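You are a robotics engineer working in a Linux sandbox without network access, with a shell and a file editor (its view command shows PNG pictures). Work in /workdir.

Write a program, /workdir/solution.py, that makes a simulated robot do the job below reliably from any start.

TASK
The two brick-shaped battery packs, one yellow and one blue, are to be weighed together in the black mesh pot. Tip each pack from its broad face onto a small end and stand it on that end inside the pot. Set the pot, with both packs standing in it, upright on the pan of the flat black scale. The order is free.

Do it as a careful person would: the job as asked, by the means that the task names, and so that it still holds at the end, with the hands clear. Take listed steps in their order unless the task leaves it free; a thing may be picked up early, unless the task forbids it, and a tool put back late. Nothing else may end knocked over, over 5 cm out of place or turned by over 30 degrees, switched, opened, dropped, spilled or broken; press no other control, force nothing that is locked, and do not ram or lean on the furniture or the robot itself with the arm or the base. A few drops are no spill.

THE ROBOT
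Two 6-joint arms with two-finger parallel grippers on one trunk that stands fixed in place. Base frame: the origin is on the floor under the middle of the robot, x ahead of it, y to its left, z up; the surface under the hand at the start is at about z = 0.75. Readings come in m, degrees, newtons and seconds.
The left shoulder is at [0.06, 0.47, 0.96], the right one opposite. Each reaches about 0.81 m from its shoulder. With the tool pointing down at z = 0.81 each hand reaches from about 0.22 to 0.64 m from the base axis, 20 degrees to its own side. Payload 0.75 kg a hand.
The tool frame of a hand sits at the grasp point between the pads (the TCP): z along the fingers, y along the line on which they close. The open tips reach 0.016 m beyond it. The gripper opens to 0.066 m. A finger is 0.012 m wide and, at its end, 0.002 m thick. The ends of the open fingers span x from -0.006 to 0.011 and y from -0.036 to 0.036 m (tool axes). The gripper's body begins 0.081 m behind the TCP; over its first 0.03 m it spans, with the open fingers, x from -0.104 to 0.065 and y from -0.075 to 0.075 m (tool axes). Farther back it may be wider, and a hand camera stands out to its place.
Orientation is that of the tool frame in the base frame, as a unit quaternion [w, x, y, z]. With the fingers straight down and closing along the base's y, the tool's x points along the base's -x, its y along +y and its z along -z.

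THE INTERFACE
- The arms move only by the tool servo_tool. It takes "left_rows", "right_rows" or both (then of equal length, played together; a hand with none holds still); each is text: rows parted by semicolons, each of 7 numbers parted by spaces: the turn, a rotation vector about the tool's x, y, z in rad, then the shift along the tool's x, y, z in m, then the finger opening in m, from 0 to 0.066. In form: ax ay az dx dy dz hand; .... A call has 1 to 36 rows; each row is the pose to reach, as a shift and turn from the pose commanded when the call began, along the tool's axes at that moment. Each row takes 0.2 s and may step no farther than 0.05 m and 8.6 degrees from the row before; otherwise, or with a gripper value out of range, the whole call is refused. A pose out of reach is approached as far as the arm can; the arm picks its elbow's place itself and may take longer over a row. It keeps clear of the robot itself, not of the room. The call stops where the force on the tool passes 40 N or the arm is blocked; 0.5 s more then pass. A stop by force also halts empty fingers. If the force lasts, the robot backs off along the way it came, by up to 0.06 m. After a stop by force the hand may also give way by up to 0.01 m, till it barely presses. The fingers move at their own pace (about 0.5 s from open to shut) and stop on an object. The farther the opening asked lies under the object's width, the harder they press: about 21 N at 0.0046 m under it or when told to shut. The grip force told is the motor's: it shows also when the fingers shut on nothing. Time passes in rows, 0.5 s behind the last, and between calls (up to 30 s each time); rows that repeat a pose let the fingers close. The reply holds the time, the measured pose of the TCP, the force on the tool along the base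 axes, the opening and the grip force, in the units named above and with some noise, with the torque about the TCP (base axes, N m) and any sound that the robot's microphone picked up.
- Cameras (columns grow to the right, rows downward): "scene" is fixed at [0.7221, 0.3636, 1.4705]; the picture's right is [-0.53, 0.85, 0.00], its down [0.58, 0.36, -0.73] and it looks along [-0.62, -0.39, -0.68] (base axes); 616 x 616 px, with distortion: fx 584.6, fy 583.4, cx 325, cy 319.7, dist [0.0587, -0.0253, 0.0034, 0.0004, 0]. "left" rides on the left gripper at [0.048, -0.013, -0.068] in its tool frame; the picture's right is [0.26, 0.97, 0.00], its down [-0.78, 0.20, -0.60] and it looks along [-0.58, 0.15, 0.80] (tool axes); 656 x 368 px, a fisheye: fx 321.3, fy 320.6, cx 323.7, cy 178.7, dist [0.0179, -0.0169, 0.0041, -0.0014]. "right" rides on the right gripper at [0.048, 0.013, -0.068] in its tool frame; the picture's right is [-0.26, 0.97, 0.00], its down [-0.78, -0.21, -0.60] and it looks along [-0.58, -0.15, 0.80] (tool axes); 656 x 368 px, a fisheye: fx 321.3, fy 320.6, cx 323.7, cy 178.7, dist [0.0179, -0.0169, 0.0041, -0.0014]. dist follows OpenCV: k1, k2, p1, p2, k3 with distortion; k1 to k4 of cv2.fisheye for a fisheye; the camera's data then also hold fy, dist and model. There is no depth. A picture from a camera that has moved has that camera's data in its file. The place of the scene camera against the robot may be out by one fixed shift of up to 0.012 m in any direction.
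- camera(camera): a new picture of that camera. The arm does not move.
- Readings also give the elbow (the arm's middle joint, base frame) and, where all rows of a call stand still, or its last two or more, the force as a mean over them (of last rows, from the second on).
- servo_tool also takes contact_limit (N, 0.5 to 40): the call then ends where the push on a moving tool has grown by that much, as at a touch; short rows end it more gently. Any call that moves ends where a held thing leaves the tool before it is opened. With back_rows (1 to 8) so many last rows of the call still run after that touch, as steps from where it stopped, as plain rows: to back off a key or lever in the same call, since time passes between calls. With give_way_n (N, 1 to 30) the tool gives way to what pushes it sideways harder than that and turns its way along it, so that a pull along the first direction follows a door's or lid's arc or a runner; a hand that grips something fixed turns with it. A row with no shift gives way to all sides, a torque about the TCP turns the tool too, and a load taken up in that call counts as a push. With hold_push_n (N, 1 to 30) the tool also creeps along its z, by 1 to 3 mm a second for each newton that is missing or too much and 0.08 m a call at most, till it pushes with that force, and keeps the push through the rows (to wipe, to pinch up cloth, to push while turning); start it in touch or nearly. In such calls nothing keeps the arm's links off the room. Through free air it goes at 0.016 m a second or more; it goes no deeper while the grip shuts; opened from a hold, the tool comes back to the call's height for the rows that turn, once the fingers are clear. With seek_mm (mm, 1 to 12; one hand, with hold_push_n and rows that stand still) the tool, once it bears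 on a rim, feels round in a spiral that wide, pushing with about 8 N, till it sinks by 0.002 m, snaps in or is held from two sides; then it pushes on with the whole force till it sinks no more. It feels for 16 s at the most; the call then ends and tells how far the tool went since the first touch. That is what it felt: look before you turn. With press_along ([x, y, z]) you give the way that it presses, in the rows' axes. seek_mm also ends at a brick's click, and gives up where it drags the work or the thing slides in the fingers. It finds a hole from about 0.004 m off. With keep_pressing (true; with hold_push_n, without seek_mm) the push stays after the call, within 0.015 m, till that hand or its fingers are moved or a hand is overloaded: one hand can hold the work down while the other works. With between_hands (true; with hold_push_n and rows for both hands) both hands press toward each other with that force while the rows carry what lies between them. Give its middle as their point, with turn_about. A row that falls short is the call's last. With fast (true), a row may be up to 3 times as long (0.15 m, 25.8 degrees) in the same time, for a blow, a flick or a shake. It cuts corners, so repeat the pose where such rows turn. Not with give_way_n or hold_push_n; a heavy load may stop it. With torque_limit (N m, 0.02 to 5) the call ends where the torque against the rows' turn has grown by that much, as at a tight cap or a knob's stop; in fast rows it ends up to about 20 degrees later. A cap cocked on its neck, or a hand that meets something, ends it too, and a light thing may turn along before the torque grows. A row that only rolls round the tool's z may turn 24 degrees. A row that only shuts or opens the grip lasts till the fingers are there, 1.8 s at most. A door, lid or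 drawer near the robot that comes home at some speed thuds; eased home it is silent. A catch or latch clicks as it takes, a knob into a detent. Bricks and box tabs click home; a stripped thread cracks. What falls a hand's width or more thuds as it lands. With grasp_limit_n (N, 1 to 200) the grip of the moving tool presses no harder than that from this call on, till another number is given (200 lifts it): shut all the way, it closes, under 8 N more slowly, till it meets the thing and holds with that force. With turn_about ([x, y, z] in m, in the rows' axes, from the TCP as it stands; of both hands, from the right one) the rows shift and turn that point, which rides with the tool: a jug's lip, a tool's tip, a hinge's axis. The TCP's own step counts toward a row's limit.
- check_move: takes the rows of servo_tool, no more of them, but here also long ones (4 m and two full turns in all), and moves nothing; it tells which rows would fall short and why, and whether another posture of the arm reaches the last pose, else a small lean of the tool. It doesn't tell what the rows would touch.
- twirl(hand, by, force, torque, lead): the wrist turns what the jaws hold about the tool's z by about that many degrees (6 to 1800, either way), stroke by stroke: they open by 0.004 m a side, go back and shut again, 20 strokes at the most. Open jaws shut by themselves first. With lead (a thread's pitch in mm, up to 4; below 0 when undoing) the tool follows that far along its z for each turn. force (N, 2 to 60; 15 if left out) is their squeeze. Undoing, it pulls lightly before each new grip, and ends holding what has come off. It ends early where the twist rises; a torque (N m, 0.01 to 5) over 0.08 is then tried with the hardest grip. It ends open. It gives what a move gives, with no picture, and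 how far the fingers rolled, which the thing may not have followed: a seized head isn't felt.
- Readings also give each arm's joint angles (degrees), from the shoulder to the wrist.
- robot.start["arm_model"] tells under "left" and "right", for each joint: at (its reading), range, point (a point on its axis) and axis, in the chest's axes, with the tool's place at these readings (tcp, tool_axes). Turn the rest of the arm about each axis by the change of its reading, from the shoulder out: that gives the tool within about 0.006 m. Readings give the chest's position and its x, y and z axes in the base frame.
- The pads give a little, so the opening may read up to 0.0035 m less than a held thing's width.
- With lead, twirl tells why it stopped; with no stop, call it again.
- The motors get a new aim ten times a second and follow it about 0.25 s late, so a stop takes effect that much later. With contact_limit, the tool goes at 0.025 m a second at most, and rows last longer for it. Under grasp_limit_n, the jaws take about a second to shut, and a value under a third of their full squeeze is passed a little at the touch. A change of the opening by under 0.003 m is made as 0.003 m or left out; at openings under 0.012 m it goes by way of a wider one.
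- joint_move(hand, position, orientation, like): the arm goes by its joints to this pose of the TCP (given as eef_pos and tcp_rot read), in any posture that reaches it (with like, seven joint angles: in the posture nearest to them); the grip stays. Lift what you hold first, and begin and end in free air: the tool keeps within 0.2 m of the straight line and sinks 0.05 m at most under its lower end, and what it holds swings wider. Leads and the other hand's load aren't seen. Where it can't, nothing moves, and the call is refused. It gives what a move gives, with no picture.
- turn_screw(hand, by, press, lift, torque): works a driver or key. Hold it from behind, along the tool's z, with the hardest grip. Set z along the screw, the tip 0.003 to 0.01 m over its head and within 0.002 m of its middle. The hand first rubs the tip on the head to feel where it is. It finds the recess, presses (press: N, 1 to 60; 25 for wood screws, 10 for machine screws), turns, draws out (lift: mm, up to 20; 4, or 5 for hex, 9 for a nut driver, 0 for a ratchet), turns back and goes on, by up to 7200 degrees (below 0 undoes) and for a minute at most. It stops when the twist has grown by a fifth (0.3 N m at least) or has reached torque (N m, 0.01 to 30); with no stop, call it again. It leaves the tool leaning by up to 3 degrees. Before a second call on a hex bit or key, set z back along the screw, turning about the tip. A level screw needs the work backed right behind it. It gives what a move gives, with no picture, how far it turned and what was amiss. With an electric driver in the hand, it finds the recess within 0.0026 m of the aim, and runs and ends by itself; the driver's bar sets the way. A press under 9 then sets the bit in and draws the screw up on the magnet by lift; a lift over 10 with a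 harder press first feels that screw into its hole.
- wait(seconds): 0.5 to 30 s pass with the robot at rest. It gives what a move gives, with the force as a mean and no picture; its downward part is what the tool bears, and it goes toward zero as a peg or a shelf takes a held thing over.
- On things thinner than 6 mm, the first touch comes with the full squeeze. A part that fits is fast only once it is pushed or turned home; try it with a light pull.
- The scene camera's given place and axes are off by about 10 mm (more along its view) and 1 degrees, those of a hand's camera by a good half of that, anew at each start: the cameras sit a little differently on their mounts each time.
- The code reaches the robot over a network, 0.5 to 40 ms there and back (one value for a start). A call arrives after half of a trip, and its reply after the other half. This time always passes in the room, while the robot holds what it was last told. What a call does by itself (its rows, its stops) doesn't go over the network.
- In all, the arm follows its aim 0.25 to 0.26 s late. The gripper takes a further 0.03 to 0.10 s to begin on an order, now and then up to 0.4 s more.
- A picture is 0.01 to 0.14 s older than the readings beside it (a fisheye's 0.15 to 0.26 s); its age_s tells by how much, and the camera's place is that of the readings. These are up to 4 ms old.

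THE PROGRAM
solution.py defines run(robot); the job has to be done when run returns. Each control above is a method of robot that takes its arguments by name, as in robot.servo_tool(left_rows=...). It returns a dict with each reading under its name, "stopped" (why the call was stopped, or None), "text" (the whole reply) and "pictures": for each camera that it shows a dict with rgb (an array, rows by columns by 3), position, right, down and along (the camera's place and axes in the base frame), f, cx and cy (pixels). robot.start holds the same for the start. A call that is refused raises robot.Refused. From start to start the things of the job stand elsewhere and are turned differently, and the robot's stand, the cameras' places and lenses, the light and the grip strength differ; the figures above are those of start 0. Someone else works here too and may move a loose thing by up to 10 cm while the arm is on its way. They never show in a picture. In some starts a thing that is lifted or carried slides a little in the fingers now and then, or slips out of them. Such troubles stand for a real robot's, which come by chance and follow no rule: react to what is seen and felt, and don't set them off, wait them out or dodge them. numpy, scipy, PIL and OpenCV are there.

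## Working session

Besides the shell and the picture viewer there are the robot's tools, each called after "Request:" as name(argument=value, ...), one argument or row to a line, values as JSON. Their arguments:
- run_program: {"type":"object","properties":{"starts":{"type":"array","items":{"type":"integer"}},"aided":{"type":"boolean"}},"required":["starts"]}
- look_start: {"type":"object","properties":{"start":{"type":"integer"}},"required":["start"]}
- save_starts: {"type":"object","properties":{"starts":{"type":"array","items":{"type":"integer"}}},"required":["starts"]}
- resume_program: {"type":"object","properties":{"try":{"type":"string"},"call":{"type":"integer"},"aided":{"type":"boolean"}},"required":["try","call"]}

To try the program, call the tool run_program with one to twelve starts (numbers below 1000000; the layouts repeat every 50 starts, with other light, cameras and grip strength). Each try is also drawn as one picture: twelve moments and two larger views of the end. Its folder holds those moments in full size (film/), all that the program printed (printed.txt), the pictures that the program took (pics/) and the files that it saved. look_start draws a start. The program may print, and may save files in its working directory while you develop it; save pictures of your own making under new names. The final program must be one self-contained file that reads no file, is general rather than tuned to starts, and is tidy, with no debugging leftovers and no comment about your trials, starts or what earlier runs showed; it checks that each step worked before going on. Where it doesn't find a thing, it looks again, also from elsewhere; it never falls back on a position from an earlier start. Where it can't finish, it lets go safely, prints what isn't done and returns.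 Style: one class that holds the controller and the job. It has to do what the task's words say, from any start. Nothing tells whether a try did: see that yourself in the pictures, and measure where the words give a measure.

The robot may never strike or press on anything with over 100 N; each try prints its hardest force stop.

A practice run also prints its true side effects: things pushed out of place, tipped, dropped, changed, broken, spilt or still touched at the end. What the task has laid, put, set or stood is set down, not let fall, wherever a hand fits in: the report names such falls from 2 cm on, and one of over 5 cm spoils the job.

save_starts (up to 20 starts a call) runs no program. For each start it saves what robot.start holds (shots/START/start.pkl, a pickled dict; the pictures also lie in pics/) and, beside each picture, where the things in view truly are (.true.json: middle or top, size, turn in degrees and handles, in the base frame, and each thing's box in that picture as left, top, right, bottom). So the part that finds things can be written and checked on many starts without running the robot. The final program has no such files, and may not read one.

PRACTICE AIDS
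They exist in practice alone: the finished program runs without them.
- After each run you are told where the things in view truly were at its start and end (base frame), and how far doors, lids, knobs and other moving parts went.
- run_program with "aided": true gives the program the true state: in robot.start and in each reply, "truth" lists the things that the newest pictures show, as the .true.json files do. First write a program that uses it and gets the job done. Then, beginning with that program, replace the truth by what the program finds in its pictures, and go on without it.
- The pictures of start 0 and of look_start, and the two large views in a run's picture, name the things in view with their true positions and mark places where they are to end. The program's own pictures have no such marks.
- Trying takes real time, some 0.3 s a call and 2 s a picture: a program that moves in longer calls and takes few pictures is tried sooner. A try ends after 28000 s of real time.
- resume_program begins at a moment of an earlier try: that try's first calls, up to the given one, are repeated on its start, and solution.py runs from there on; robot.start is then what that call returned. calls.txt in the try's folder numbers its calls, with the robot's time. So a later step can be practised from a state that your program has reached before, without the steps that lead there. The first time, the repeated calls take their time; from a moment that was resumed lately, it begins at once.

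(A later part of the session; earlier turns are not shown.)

View /workdir/m.png

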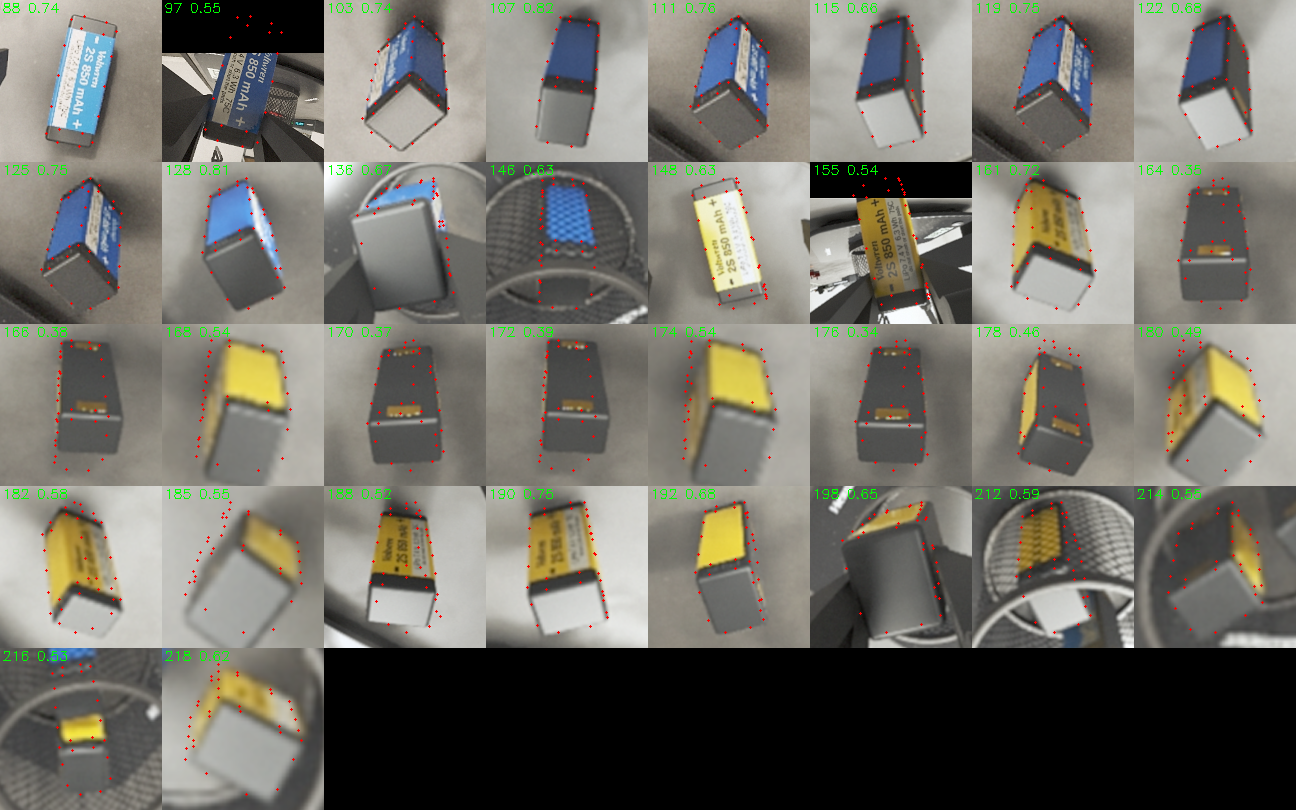

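```bash
cd /workdir; ls; wc -l src/*; cat build.py; cat src/geo.py src/cam.py
```

```text
a1.py
a2.py
ba.py
body.py
build.py
c1.py
c2.py
c3.py
c4.py
c5.py
c6.py
c7.py
camlib.py
d1.py
d2.py
d3.py
d4.py
d5.py
devlib.py
e1.py
e2.py
e3.py
e4.py
e5.py
fing.py
fing2.py
fit1.py
g1.py
kin.py
lib.py
m.png
m0.png
m1.png
m_blue.png
m_yellow.png
mont.py
o1.txt
o2.txt
p1.py
p2.py
p3.py
p4.py
pics
runs
shots
sim.py
solution.py
src
src_v1
start0
stops.py
summ.py
t1.py
tbase.py
  141 src/cal.py
   95 src/cam.py
   31 src/dev.py
  187 src/find.py
  216 src/geo.py
  598 src/job.py
 1268 total
import sys
s=''.join(open(f'/workdir/src/{f}.py').read() for f in 'geo cam cal find job'.split())
if 'final' in sys.argv:s=''.join(l for l in s.splitlines(True) if not l.rstrip().endswith('# dev'))
else:s+=open('/workdir/src/dev.py').read().replace("    print('.'*3000)\n","")
open('/workdir/solution.py','w').write(s);compile(s,'s','exec')
import functools
import itertools
from copy import copy
from types import SimpleNamespace

import cv2
import numpy as np
from scipy.ndimage import maximum_filter1d, uniform_filter1d
from scipy.optimize import least_squares
from scipy.spatial.transform import Rotation

HANDS = ("left", "right")
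PACKS = ("blue", "yellow")
THINGS = ("scale", "pot", *PACKS)
JOINTS = [0, 1, 3, 4, 5, 6]
DEG = np.pi / 180
UP = np.array([0.0, 0.0, 1.0])
OPEN = 0.066
TABLE = 0.75
SCALE = np.array([0.22, 0.17, 0.018])
POT_RADIUS, POT_HEIGHT, POT_FLOOR = 0.04, 0.098, 0.004
PACK = np.array([0.07, 0.026, 0.02])
SLEEVE = 0.055
# How a pack is turned when its length, its width or its thickness is upright.
RESTS = [np.eye(4)[order] for order in ([1, 2, 0, 3], [2, 0, 1, 3], [0, 1, 2, 3])]
TIP = 0.016
PADS = np.array([0.004, 0.0, TIP])
CAMERA = np.array([0.048, 0.0, -0.068])
# A finger's cross section: distance from the tip, least and greatest x, inner and outer face.
FINGER = np.array([[0, -1, 9, 0, 1], [50, -19, 18, 4.5, 25], [64, -26, 28, 6, 27], [92, -26, 28, 7, 27]]) / 1000
# Points on the gripper's body: the finger rails, and the housings on either side of them.
GRIPPER = np.concatenate([list(itertools.product(*spans)) for spans in (
    ((-0.028, 0.028), np.linspace(-0.076, 0.076, 7), (-0.081, -0.115)),
    ((0.045, 0.066), np.linspace(-0.04, 0.04, 4), (-0.078, -0.115)),
    ((-0.055, -0.08, -0.11), (-0.025, 0, 0.025), (-0.094, -0.12)))])
# Poses from which the left hand looks over the work top (x, y, z, heading, pitch); the right one mirrors them.
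SURVEY = [(0.30, 0.20, 1.00, 0, -20), (0.28, 0.36, 1.00, 0, -20), (0.30, 0.40, 0.93, -50, 0),
          (0.45, 0.38, 0.97, -110, -10), (0.44, 0.22, 0.97, -150, -15), (0.42, 0.20, 0.95, -90, 10),
          (0.40, 0.20, 0.93, -100, 35), (0.32, 0.17, 0.94, -40, -15), (0.34, 0.17, 0.95, 30, 0),
          (0.44, 0.18, 0.97, 100, -15), (0.36, 0.20, 0.94, 30, 30), (0.28, 0.44, 0.99, 0, -10)]
CELL, MAP_SHAPE = 0.004, (400, 200)
FAIR_FIT, GOOD_FIT = 0.48, 0.55


def turn(vector):
    """Rotation matrix of a rotation vector."""
    return cv2.Rodrigues(np.asarray(vector, float))[0]


def turn_vector(matrix):
    return Rotation.from_matrix(matrix).as_rotvec()


def frame(position=(0, 0, 0), rotation=np.eye(3)):
    pose = np.eye(4)
    pose[:3, :3], pose[:3, 3] = rotation, position
    return pose


def inverse(pose):
    return frame(-pose[:3, :3].T @ pose[:3, 3], pose[:3, :3].T)


def carry(pose, points):
    """Points given in a frame, expressed in that frame's parent."""
    return np.asarray(points, float) @ pose[:3, :3].T + pose[:3, 3]


def wrap(angle):
    return (angle + np.pi) % (2 * np.pi) - np.pi


def tool_pose(position, heading, pitch=0.0, roll=0.0):
    """The hand camera looks toward the heading; a positive pitch swings the fingertips that way."""
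    rotation = Rotation.from_euler("ZYX", [heading, -pitch, roll]).as_matrix()
    return frame(position, rotation @ np.diag([-1.0, 1.0, -1.0]))


def heading_of(direction):
    return np.arctan2(direction[1], direction[0])


def level(heading):
    return np.array([np.cos(heading), np.sin(heading), 0.0])


def apart(a, b):
    """The level distance between two poses."""
    return np.linalg.norm(a[:2, 3] - b[:2, 3])


def raised(pose, height):
    return frame(UP * height) @ pose


# ---------------------------------------------------------------- the arm's geometry

def forward(arm, angles):
    """TCP pose, Jacobian and joint places for the given joint angles."""
    rotation, shift = np.eye(3), np.zeros(3)
    places, axes = np.empty((6, 3)), np.empty((6, 3))
    for i in range(6):
        places[i], axes[i] = rotation @ arm.points[i] + shift, rotation @ arm.axes[i]
        rotation = rotation @ turn(arm.axes[i] * (angles[i] - arm.home[i]))
        shift = places[i] - rotation @ arm.points[i]
    pose, places = frame(shift + arm.shift, rotation) @ arm.tool, places + arm.shift
    return pose, np.vstack([np.cross(axes, pose[:3, 3] - places).T, axes.T]), places


def pose_error(goal, pose):
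    return np.r_[goal[:3, 3] - pose[:3, 3], turn_vector(goal[:3, :3] @ pose[:3, :3].T)]


def swing(axis, a, b):
    """The angle about an axis that takes one direction to another."""
    return np.arctan2(np.linalg.det([axis, a, b]), a @ b - (a @ axis) * (b @ axis))


def reach(arm, goal):
    """Joint angles that put the TCP at a pose, with the elbow up and the wrist well bent; None if there are none."""
    axes, (_, shoulder, elbow, _, wrist, _) = arm.axes, arm.points
    target = carry(goal @ inverse(arm.tool), wrist) - shoulder - arm.shift
    upper, fore = elbow - shoulder, wrist - elbow
    cosine = (target @ target - upper @ upper - fore @ fore) / 2 / np.sqrt((upper @ upper) * (fore @ fore))
    if not -0.85 < cosine < 0.9:
        return None
    change = np.zeros(6)
    change[0] = swing(axes[0], upper + fore, target)
    change[2] = np.arccos(cosine) - swing(axes[2], upper, fore)
    waist, bend = turn(axes[0] * change[0]), turn(axes[2] * change[2])
    change[1] = swing(axes[1], upper + bend @ fore, target @ waist)
    rest = (waist @ turn(axes[1] * change[1]) @ bend).T @ goal[:3, :3] @ arm.tool[:3, :3].T
    change[4] = np.arccos(np.clip(axes[3] @ rest @ axes[5], -1, 1)) - swing(axes[4], axes[3], axes[5])
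    nod = turn(axes[4] * change[4])
    change[3] = swing(axes[3], nod @ axes[5], rest @ axes[5])
    change[5] = swing(axes[5], axes[4], (turn(axes[3] * change[3]) @ nod).T @ rest @ axes[4])
    angles = wrap(arm.home + change)
    read = angles - arm.offsets
    inside = (read > arm.limits[:, 0] + 3 * DEG).all() and (read < arm.limits[:, 1] - 3 * DEG).all()
    return angles if inside and angles[4] > 16 * DEG else None


def strain(angles):
    """How awkward a posture is: stretched, folded, or with the wrist near straight or near its stops."""
    if angles is None:
        return np.inf
    _, _, elbow, forearm, wrist, roll = np.abs(angles) / DEG
    excess = np.array([(65 - elbow) / 25, (elbow - 125) / 15, (forearm - 120) / 30,
                       (45 - wrist) / 15, (wrist - 105) / 10, (roll - 140) / 15])
    return (np.maximum(excess, 0) ** 2).sum()


def straight(arm, start, goal):
    """Joint angles along the straight line from a posture to a pose, or None."""
    pose = forward(arm, start)[0]
    error = pose_error(goal, pose)
    shares = np.linspace(0, 1, 2 + int(np.linalg.norm(error[:3]) / 0.01))[1:]
    path = [start] + [reach(arm, frame(pose[:3, 3] + error[:3] * share, turn(error[3:] * share) @ pose[:3, :3]))
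                      for share in shares]
    if any(angles is None for angles in path) or np.abs(np.diff(path, axis=0)).max() > 40 * DEG:
        return None


def moved_to(arm, angles, position):
    """Joint angles that have the TCP at a position while the wrist's joints stay as they are."""
    angles = angles.copy()
    for _ in range(3):
        pose, jacobian, _ = forward(arm, angles)
        angles[:3] += np.linalg.solve(jacobian[:3, :3], position - pose[:3, 3]).clip(-0.3, 0.3)
    return angles


def sweep(arm, start, end):
    """Joint angles that take the TCP straight from one posture to another while the wrist turns evenly."""
    a, b = forward(arm, start)[0][:3, 3], forward(arm, end)[0][:3, 3]
    shares = np.linspace(0, 1, 2 + int(max(np.linalg.norm(b - a) / 0.012, np.abs(end - start).max() / 0.08)))
    return np.array([moved_to(arm, start + (end - start) * share, a + (b - a) * share) for share in shares])


def friction(angles):
    """How far each joint trails its aim, going down and going up; the shoulder also sags when it is stretched."""
    band = np.outer([-1, 1], [0.08, 0.55, 0.3, 0.18, 0.2, 0.1]) * DEG
    band[0, 1] -= 0.4 * DEG + 0.024 * angles[1]
    return band


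def paced(arm, path, step, rows=2):
    """Cut a path into rows that start and end gently and are no longer than the step."""
    poses = [forward(arm, angles)[0] for angles in path]
    moves = np.array([pose_error(b, a) for a, b in zip(poses, poses[1:])])
    effort = np.max([np.linalg.norm(moves[:, :3], axis=1) / step, np.linalg.norm(moves[:, 3:], axis=1) / (6 * DEG),
                     np.abs(np.diff(path, axis=0)).max(1) / (8 * DEG)], axis=0)
    effort = np.r_[0, np.cumsum(effort + 1e-9)]
    ramp = np.arange(1.0, max(rows, int(effort[-1]) + 3) + 1)
    speed = np.minimum(np.minimum(ramp, ramp[::-1]), 3)
    return np.transpose([np.interp(np.cumsum(speed) / speed.sum() * effort[-1], effort, joint) for joint in path.T])


def camera_pose(picture):
    axes = np.transpose([picture["right"], picture["down"], picture["along"]])
    return frame(picture["position"], Rotation.from_matrix(axes).as_matrix())


def read_arm(start, hand):
    model = start["arm_model"][hand]
    chest = frame(start["chest position"], Rotation.from_matrix(np.transpose(start["chest axes"])).as_matrix())
    axes = np.array(model["axis"])[JOINTS] @ chest[:3, :3].T
    tool = frame(model["tcp"], Rotation.from_matrix(np.transpose(model["tool_axes"])).as_matrix())
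    home = np.radians(model["at"])[JOINTS]
    seat = inverse(chest @ tool) @ camera_pose(start["pictures"][hand])
    return SimpleNamespace(
        home=home, limits=np.radians(model["range"])[JOINTS], tool=chest @ tool,
        points=carry(chest, np.array(model["point"])[JOINTS]), axes=axes / np.linalg.norm(axes, axis=1)[:, None],
        aim=home.copy(), angles=home.copy(), scaled=np.zeros(15), offsets=np.zeros(6), shift=np.zeros(3),
        seat=seat, mount=seat, opening=OPEN, width=OPEN, load=None)


# ---------------------------------------------------------------- cameras

def make_view(hand, arm, picture):
    view = SimpleNamespace(
        hand=hand, rgb=picture["rgb"], angles=arm.angles.copy(), opening=arm.width,
        layers=colour_layers(picture["rgb"]), slopes={},
        focal=np.float32([picture["f"], picture["fy"]]), centre=np.float32([picture["cx"], picture["cy"]]),
        bend=np.float32([*picture["dist"][3::-1], 1.0]),
        slack=inverse(forward(arm, arm.angles)[0]) @ frame(arm.shift) @ camera_pose(picture) @ inverse(arm.seat))
    place_view(view, arm)
    view.clear = clear_mask(view)
    return view


def colour_layers(rgb):
    """Brightness, and how yellow and how blue each pixel is against the picture's overall cast."""
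    rgb = rgb.astype(np.float32)
    cast = np.median(rgb[::8, ::8].reshape(-1, 3), axis=0) + 5
    red, green, blue = cv2.split(cv2.GaussianBlur(rgb, (0, 0), 0.6) * (cast.mean() / cast))
    level = np.maximum(np.maximum(red, green), blue) + 40
    tints = {"yellow": np.minimum(np.minimum(red, green) - blue, 2 * (green - blue) - 1.1 * (red - blue)),
             "blue": np.minimum(blue - red, 3 * (blue - green))}
    layers = {colour: np.clip(tint / level - 0.04, 0, 0.4) for colour, tint in tints.items()}
    return dict(layers, shade=np.log(rgb.mean(2) + 20))


def place_view(view, arm):
    """Work out where the tool and the camera truly were, by the arm's calibration."""
    view.tool = forward(arm, view.angles + arm.offsets)[0] @ view.slack
    view.pose = view.tool @ arm.mount


def to_pixels(view, local):
    across = np.hypot(local[..., 0], local[..., 1]) + 1e-12
    angle = np.arctan2(across, local[..., 2])
    radius = angle * np.polyval(view.bend, np.minimum(angle, 1.5) ** 2)
    return local[..., :2] * (radius / across)[..., None] * view.focal + view.centre


def project(view, points):
    return to_pixels(view, (points - view.pose[:3, 3]) @ view.pose[:3, :3])


def camera_rays(view, pixels):
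    flat = (np.asarray(pixels, float) - view.centre) / view.focal
    radius = np.linalg.norm(flat, axis=-1, keepdims=True) + 1e-12
    angle = radius
    for _ in range(6):
        angle = radius / np.polyval(view.bend, angle ** 2)
    return np.concatenate([flat * np.sin(angle) / radius, np.cos(angle)], axis=-1)


def drop_to(view, pixels, height):
    """Where the pixels' rays meet the level plane at that height."""
    rays = camera_rays(view, pixels) @ view.pose[:3, :3].T
    return view.pose[:3, 3] + rays * ((height - view.pose[2, 3]) / np.minimum(rays[..., 2], -0.02))[..., None]


def match_views(views):
    """Pairs of rays (view, view, ray, ray) that look at the same spot of the work top."""
    sift = cv2.SIFT_create(900, contrastThreshold=0.012)
    found = []
    for view in views:
        keys, codes = sift.detectAndCompute(cv2.cvtColor(view.rgb, cv2.COLOR_RGB2GRAY), None)
        pixels = np.array([key.pt for key in keys]) - 0.25
        spots = drop_to(view, pixels, TABLE + 0.015)
        near = np.linalg.norm(spots - view.pose[:3, 3], axis=1) < 0.7
        found.append((pixels[near], spots[near], np.sqrt(codes / codes.sum(1, keepdims=True))[near]))
    pairs = []
    for i, j in itertools.combinations(range(len(views)), 2):
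        (pixels_i, spots_i, codes_i), (pixels_j, spots_j, codes_j) = found[i], found[j]
        if min(len(pixels_i), len(pixels_j)) < 10:
            continue
        unlike = 1 - codes_i @ codes_j.T
        best, two = unlike.argmin(1), np.partition(unlike, 1, axis=1)[:, :2]
        good = (two[:, 0] < 0.55 * two[:, 1]) & (unlike.argmin(0)[best] == np.arange(len(best)))
        good &= np.linalg.norm(spots_i - spots_j[best], axis=1) < 0.09
        good &= np.linalg.norm(pixels_i - pixels_j[best], axis=1) > 5
        if good.sum() >= 6:
            for a, b in zip(camera_rays(views[i], pixels_i[good][:60]), camera_rays(views[j], pixels_j[best[good]][:60])):
                pairs.append((i, j, a, b))
    return [np.array(column) for column in zip(*pairs)]


def ray_gaps(views, pairs):
    """By how many pixels the two rays of each pair miss each other."""
    poses = np.array([view.pose for view in views])
    first, second = poses[pairs[0]], poses[pairs[1]]
    a = np.einsum("nij,nj->ni", first[:, :3, :3], pairs[2])
    b = np.einsum("nij,nj->ni", second[:, :3, :3], pairs[3])
    base = second[:, :3, 3] - first[:, :3, 3]
    spread = np.sqrt((np.cross(base, a) ** 2 + np.cross(base, b) ** 2).sum(1))
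    return (base * np.cross(a, b)).sum(1) / spread * views[0].focal[0]
```

```bash
cd /workdir; cat src/cal.py src/find.py
```

```text
# ---------------------------------------------------------------- fitting outlines to edges

def sample(image, pixels):
    flat = pixels.reshape(len(pixels), -1, 2).astype(np.float32)
    values = cv2.remap(image, flat, None, cv2.INTER_LINEAR, borderValue=0)
    return values.reshape(pixels.shape[:-1] + image.shape[2:])


def strokes(corners, count=1):
    """A chain of straight lines, each cut into short strokes of three points."""
    corners = np.asarray(corners, float)
    along = np.linspace(0.1, 0.9, 3 * count).reshape(count, 3, 1)
    return np.concatenate([a + (b - a) * along for a, b in zip(corners, corners[1:])])


def ring(radius, height, count=24):
    angles = np.linspace(0, 2 * np.pi, 3 * count, endpoint=False).reshape(count, 3)
    return np.stack([radius * np.cos(angles), radius * np.sin(angles), np.full_like(angles, height)], -1)


def level_poses(places):
    """Poses from rows of x, y, z and the turn about the vertical."""
    poses = np.tile(np.eye(4), (len(places), 1, 1))
    poses[:, :3, 3] = places[:, :3]
    if places.shape[1] > 3:
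        poses[:, :3, :3] = Rotation.from_rotvec(places[:, 3:4] * UP).as_matrix()
    return poses


def edge_steps(view, layer, poses, outline, blur):
    """For each pose and stroke: how much the layer steps up across it, and whether it is in sight."""
    local = inverse(view.pose) @ poses
    points = outline.reshape(-1, 3) @ local[:, :3, :3].transpose(0, 2, 1) + local[:, None, :3, 3]
    pixels = to_pixels(view, points.astype(np.float32)).reshape(len(poses), -1, 3, 2)
    width = blur * view.focal[0] / np.linalg.norm(local[0, :3, 3] + outline.mean((0, 1)) @ local[0, :3, :3].T)
    width = 0.8 * 2.0 ** np.clip(np.round(np.log2(width / 0.8)), 0, 4)
    if (layer, width) not in view.slopes:
        smooth = cv2.GaussianBlur(view.layers[layer], (0, 0), width) * (0.31 * np.hypot(width, 1))
        view.slopes[layer, width] = cv2.merge([cv2.Sobel(smooth, -1, 1, 0), cv2.Sobel(smooth, -1, 0, 1)])
    slope = sample(view.slopes[layer, width], pixels).mean(2)
    along = pixels[:, :, 2] - pixels[:, :, 0]
    step = (slope[..., 0] * along[..., 1] - slope[..., 1] * along[..., 0]) / (np.hypot(*along.T).T + 1e-6)
    return step, sample(view.clear, pixels).min(2)


def edge_score(views, poses, outline, blur):
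    """The share of an outline that lies on edges, whichever side of them is the brighter."""
    total = weight = 0
    for view in views:
        step, seen = edge_steps(view, "shade", poses, outline, blur)
        total = total + (seen * (np.abs(step) / (np.abs(step) + 0.1) - 0.3)).mean(1)
        weight = weight + seen.mean(1)
    return total / max(np.median(weight), 0.6) + 0.3


def climb(score, guess, spread, count=160):
    """Seek the parameters with the best score, in ever narrower clouds of trials and ever sharper pictures."""
    random = np.random.default_rng(0)
    trials = guess + np.array(spread) * random.uniform(-1, 1, (4 * count, len(guess)))
    coarse = max(spread[:3]) / 5
    for stage in range(9):
        blur = max(coarse * 0.6 ** stage, 0.0003)
        best = trials[np.argsort(-score(trials, blur))[:count // 10]]
        scatter = (best - best.mean(0)) / np.sqrt(len(best))
        trials = best[:4].mean(0) + random.normal(size=(count, len(best))) @ scatter * 1.1
        trials += random.normal(size=trials.shape) * spread * 0.1 * 0.6 ** stage
    found = best[:8].mean(0)
    return found, score(found[None], blur)[0]


# ---------------------------------------------------------------- calibration

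def finger_sections(opening):
    """The corners of both fingers, level by level from the tips, in the tool frame."""
    levels = [np.interp(np.linspace(0, 0.092, 24), FINGER[:, 0], column) for column in FINGER.T]
    return np.array([[[(x, side * (opening / 2 + y), TIP - back) for x in (low, high) for y in (inner, outer)]
                      for back, low, high, inner, outer in zip(*levels)] for side in (-1, 1)])


def clear_mask(view):
    """1 where the picture shows the room, 0 where the fingers or the lens's edge hide it."""
    mask = np.zeros(view.rgb.shape[:2], np.uint8)
    cv2.circle(mask, np.int32(view.centre).tolist(), 335, 1, -1)
    for finger in project(view, carry(view.tool, finger_sections(view.opening))):
        for level in range(len(finger) - 1):
            cv2.fillConvexPoly(mask, cv2.convexHull(np.int32(finger[level:level + 2].reshape(-1, 2))), 0)
    return cv2.erode(mask, np.ones((9, 9), np.uint8), borderValue=0).astype(np.float32)


def find_fingertips(views):
    """The pixels of one hand's fingertip corners, from pictures in which only the room changes."""
    view = copy(views[0])
    shade = np.percentile([other.layers["shade"] for other in views], 70, axis=0).astype(np.float32)
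    view.layers, view.slopes, view.clear = {"shade": shade}, {}, np.ones_like(shade)
    fingers = finger_sections(view.opening)
    outline = np.concatenate([strokes([finger[4, 0], finger[0, 0], finger[0, 2], finger[4, 3]][::side], 3)
                              for finger, side in zip(fingers, (1, -1))])

    def score(shifts, blur):
        return np.abs(edge_steps(view, "shade", view.tool @ level_poses(shifts), outline, blur)[0].mean(1))

    shift, _ = climb(score, np.zeros(3), [0.02] * 3, 400)
    return project(view, carry(view.tool, fingers[:, 0] + shift))


def landmark(thing, height):
    """A found thing's pixel in each of its pictures, and the height that it is known to have."""
    return [(view, project(view, thing.pose[:3, 3])) for view in thing.views], height


def calibrate(arms, views, pairs, fingertips, landmarks, scales):
    """Fit each arm's joint offsets, camera mount and place, so that all pictures tell the same."""
    spread = np.r_[np.radians([1, 1, 1, 3, 1.5, 4]), [0.008] * 3, [0.5 * DEG] * 3, [0.002] * 3]
    first = {hand: next(view for view in views if view.hand == hand) for hand in HANDS}

    def apply(scaled):
        for hand, values in zip(HANDS, scaled.reshape(2, -1)):
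            arm = arms[hand]
            arm.scaled, values = values.copy(), values * spread
            arm.offsets, arm.shift = values[:6], values[12:]
            arm.mount = arm.seat @ frame(values[6:9], turn(values[9:12]))
        for view in views:
            place_view(view, arms[view.hand])

    def misses(scaled, weight):
        apply(scaled)
        tips = [project(first[hand], carry(first[hand].tool, finger_sections(first[hand].opening)[:, 0])) - pixels
                for hand, pixels in fingertips.items()]
        spots = [np.array([drop_to(view, pixel, height) for view, pixel in sightings]) for sightings, height in landmarks]
        scatter = [(spot - spot.mean(0)).ravel() / 0.0004 for spot in spots]
        return np.concatenate([ray_gaps(views, pairs) * weight, np.ravel(tips), *scatter, scaled])

    scaled = np.concatenate([arms[hand].scaled for hand in HANDS])
    for scale in scales:
        apply(scaled)
        weight = 0.5 / scale / (1 + (0.5 * ray_gaps(views, pairs) / scale) ** 2)
        scaled = least_squares(misses, scaled, args=(weight,), max_nfev=3).x
    apply(scaled)
    return (np.abs(ray_gaps(views, pairs)) < 1.5).sum()


# ---------------------------------------------------------------- finding the things

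def floor_plan(height, cell):
    """A grid of points over the part of the work top within the arms' reach."""
    x, y = np.meshgrid(np.arange(0.13, 0.68, cell), np.arange(-0.62, 0.62, cell))
    return np.stack([x, y, np.full_like(x, height)], -1).astype(np.float32)


def level_edges(views, plan, faint=0.04):
    """The edges that the pictures agree on at one height, as vectors of twice their direction."""
    total, weight = 0, 0.5
    for view in views:
        local = (plan - np.float32(view.pose[:3, 3])) @ np.float32(view.pose[:3, :3])
        pixels = to_pixels(view, local)
        steep = (view.pose[2, 3] - plan[0, 0, 2]) / np.linalg.norm(local, axis=-1)
        seen = cv2.erode(sample(view.clear, pixels), np.ones((5, 5))) * np.clip(3 * steep - 1, 0, 1)
        shade = cv2.GaussianBlur(sample(view.layers["shade"], pixels), (0, 0), 0.8)
        slope = (cv2.Sobel(shade, -1, 1, 0) + 1j * cv2.Sobel(shade, -1, 0, 1)) ** 2
        total, weight = total + seen * slope / (np.abs(slope) + faint), weight + seen
    return (total / weight).astype(np.complex64)


def outline_votes(edges, outline, cell):
    """How well an outline fits the edges, for each cell that its middle may lie in."""
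    half = int(np.abs(outline[..., :2]).max() / cell) + 2
    kernel = np.zeros((2 * half + 1, 2 * half + 1), np.complex64)
    along = (outline[:, 2, :2] - outline[:, 0, :2]) @ [1, 1j]
    columns, rows = np.int32(np.round(outline[..., :2] / cell) + half).T
    np.add.at(kernel, (rows, columns), -(along / np.abs(along)) ** 2 / rows.size)
    return sum(cv2.filter2D(part(edges).copy(), -1, part(kernel).copy(), borderType=cv2.BORDER_CONSTANT)
               for part in (np.real, np.imag))


def best_views(views, spot, radius, count):
    """The pictures that show a spot best: near, from above and uncovered."""
    def merit(view):
        away = view.pose[:3, 3] - spot
        seen = sample(view.clear, project(view, spot + ring(radius, 0.0, 4))).mean()
        return seen * max(away[2], 0) ** 0.5 / np.linalg.norm(away) ** 1.5
    return [view for view in sorted(views, key=merit, reverse=True)[:count] if merit(view) > 0]


def scale_outline():
    """The top's border, the tare button and the display."""
    box = np.array([[1, 1, 0], [-1, 1, 0], [-1, -1, 0], [1, -1, 0], [1, 1, 0]])
    return np.concatenate([strokes(box * [0.108, 0.084, 0], 5), ring(0.009, 0.0, 4) + [-0.086, -0.055, 0],
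                           strokes(box * [0.0127, 0.031, 0] + [-0.0855, 0, 0], 4)])


def pot_outline():
    """The inner and outer border of the rim's ring and of the foot's."""
    return np.concatenate([ring(radius, height) for height in (POT_HEIGHT - 0.002, 0.003) for radius in (0.0372, 0.0404)])


def score_of(name, views, poses, blur):
    if name in PACKS:
        return pack_score(views, name, poses, blur)
    return edge_score(views, poses, pot_outline() if name == "pot" else scale_outline(), blur)


def refit(name, views, pose, spread):
    """Shift a thing (along x, y, z) and turn it (about the vertical) till it fits the pictures."""
    rest = frame(rotation=pose[:3, :3])
    place, fit = climb(lambda places, blur: score_of(name, views, level_poses(places) @ rest, blur),
                       np.r_[pose[:3, 3], 0.0][:len(spread)], spread)
    return SimpleNamespace(pose=level_poses(place[None])[0] @ rest, fit=fit, views=views)


def refit_held(name, view, held, spread):
    """How a held thing lies in the fingers, where it may have slid or turned."""
    def poses(slides):
        moves = np.tile(np.eye(4), (len(slides), 1, 1))
        moves[:, :3, :3], moves[:, :3, 3] = Rotation.from_rotvec(slides[:, 3:]).as_matrix(), slides[:, :3]
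        return frame(PADS) @ moves @ frame(-PADS) @ held

    def score(slides, blur):
        return score_of(name, [view], view.tool @ poses(slides), blur) - 0.01 * ((slides / spread) ** 2).sum(1)

    slide, fit = climb(score, np.zeros(6), spread, 400)
    print('   slide', name, slide[:3] * 1000, slide[3:] / DEG, round(fit, 2), score(np.zeros((1, 6)), .0003))  # dev
    return poses(slide[None])[0], fit


def find_scale(views):
    """The middle of the scale's top, with x pointing away from the display."""
    plan = floor_plan(TABLE + SCALE[2], 0.003)
    edges, trials = level_edges(views, plan), []
    for heading in np.arange(0, 360, 3) * DEG:
        votes = outline_votes(edges, scale_outline() @ turn(UP * heading).T, 0.003)
        trials.append((votes.max(), heading, votes.argmax()))
    _, heading, cell = max(trials)
    guess = frame(plan.reshape(-1, 3)[cell], turn(UP * heading))
    near = best_views(views, guess[:3, 3], 0.07, 6)
    return [refit("scale", near, guess, [0.008, 0.008, 0.008, 0.05])] if near else []


def find_pot(views, floors):
    """The middle of the upright pot's foot, for each height that it may stand at."""
    found = []
    for floor in floors:
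        votes = [outline_votes(level_edges(views, floor_plan(floor + part[0, 0, 2], 0.002)), part, 0.002)
                 for part in np.split(pot_outline(), 2)]
        votes = np.prod([np.maximum(cv2.dilate(part, np.ones((3, 3))), 0) for part in votes], axis=0)
        guess = frame(floor_plan(floor, 0.002).reshape(-1, 3)[cv2.blur(votes, (3, 3)).argmax()])
        near = best_views(views, guess[:3, 3] + UP * POT_HEIGHT, POT_RADIUS, 4)
        if near:
            found.append(refit("pot", near, guess, [0.005, 0.005, 0.005]))
    return found


@functools.cache
def pack_outline():
    """Strokes round a pack's faces, each with its own face and the face beyond it; the sleeve's come first.

    Faces 0 to 3 are the long ones, 4 and 5 the small ends.
    """
    (end, width, thickness), sleeve, caps = PACK / 2 - 0.0003, [], []
    for face in range(4):
        a, b = np.roll([(1, -1), (1, 1), (-1, 1), (-1, -1)], -face, axis=0)[:2] * [width, thickness]
        sides = [(face - 1) % 4, (face + 1) % 4]
        for way, (first, second), small in ((1, (a, b), 4), (-1, (b, a), 5)):
            inner, outer, side = way * SLEEVE / 2, way * end, sides[way < 0]
            sleeve += [([(inner, *first), (-inner, *first)], 3, face, side), ([(inner, *second), (inner, *first)], 2, face, face)]
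            caps += [([(x, *first), (x + end - SLEEVE / 2, *first)], 1, face, side) for x in (-end, SLEEVE / 2)]
            caps += [([(outer, *first), (outer, *second)], 2, *faces) for faces in ((face, small), (small, face))]
    parts = [(stroke, own, beyond) for corners, count, own, beyond in sleeve + caps for stroke in strokes(corners, count)]
    return [np.array(column) for column in zip(*parts)]


def pack_score(views, colour, poses, blur):
    """The share of a pack's visible edges at which the brightness changes or the sleeve's colour ends."""
    outline, own, beyond = pack_outline()
    normals, along = np.array([[0, 1, 0], [0, 0, 1], [0, -1, 0], [0, 0, -1], [1, 0, 0], [-1, 0, 0]]), outline[:, 2] - outline[:, 0]
    total = weight = 0
    for view in views:
        eye = np.einsum("nji,nj->ni", poses[:, :3, :3], view.pose[:3, 3] - poses[:, :3, 3])
        distance = np.linalg.norm(eye, axis=1, keepdims=True)
        facing = np.clip(8 * (eye @ normals.T - np.abs(normals) @ PACK / 2) / distance, 0, 1)
        crease = facing[:, beyond] * (own != beyond)
        shown = facing[:, own] * (1 - 0.75 * crease) * np.sqrt((along ** 2).sum(1) - (eye / distance @ along.T) ** 2 + 1e-12)
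        shade, seen = edge_steps(view, "shade", poses, outline, blur)
        match = np.abs(shade) / (np.abs(shade) + K1)
        tint = edge_steps(view, colour, poses, outline[:40], blur)[0] * (1 - crease[:, :40])
        match[:, :40] = K3 * match[:, :40] + K4 * tint / (np.abs(tint) + K2) + K5 * crease[:, :40] * match[:, :40]
        total = total + (shown * seen * (match - 0.3)).sum(1) / shown.sum(1)
        weight = weight + (shown * seen).sum(1) / shown.sum(1)
    return total / max(np.median(weight), 0.6) + 0.3


K1, K2, K3, K4, K5 = 0.12, 0.06, 0.5, 0.6, 0.5
def colour_spots(views, colour):
    """Middles of the largest patches of a colour over the work top, as (picture, pixel)."""
    spots = []
    for view in views:
        mask = np.uint8((view.layers[colour] > 0.1) & (view.clear > 0))
        _, _, stats, middles = cv2.connectedComponentsWithStats(cv2.dilate(mask, np.ones((7, 7))))
        for area, pixel in zip(stats[1:, 4], middles[1:]):
            spot = drop_to(view, pixel, TABLE + 0.02)
            away = np.linalg.norm(spot - view.pose[:3, 3])
            size = area * (away / view.focal[0]) ** 2
            if 0.15 < spot[0] < 0.66 and abs(spot[1]) < 0.62 and 0.0004 < size < 0.006 and away < 0.45:
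                spots.append((min(size, 0.0018) / away, view, pixel, spot))
    chosen = []
    for _, view, pixel, spot in sorted(spots, key=lambda entry: -entry[0]):
        if all(np.linalg.norm(spot - other) > 0.04 for _, _, other in chosen):
            chosen.append((view, pixel, spot))
    return [(view, pixel) for view, pixel, _ in chosen[:3]]


def find_pack(views, colour, floors):
    """The poses that a pack may have at each patch of its colour, resting on any of its faces."""
    found = []
    for view, pixel in colour_spots(views, colour):
        others = best_views(views, drop_to(view, pixel, TABLE + 0.02), 0.025, 3)
        near = [view] + [other for other in others if other is not view][:2]
        for floor, (axis, rest) in itertools.product(floors(view, pixel), enumerate(RESTS)):
            guess = frame(drop_to(view, pixel, floor + PACK[axis] / 2)) @ rest
            rough = refit(colour, near, guess, [0.012, 0.012, 0.002, np.pi / 2])
            found.append(refit(colour, near, rough.pose, [0.003, 0.003, 0.003, 0.15]))
            found[-1].fit -= 0.08 * (axis == 1)
    return found


def upright_axis(pose):
    return np.abs(pose[2, :3]).argmax()
```

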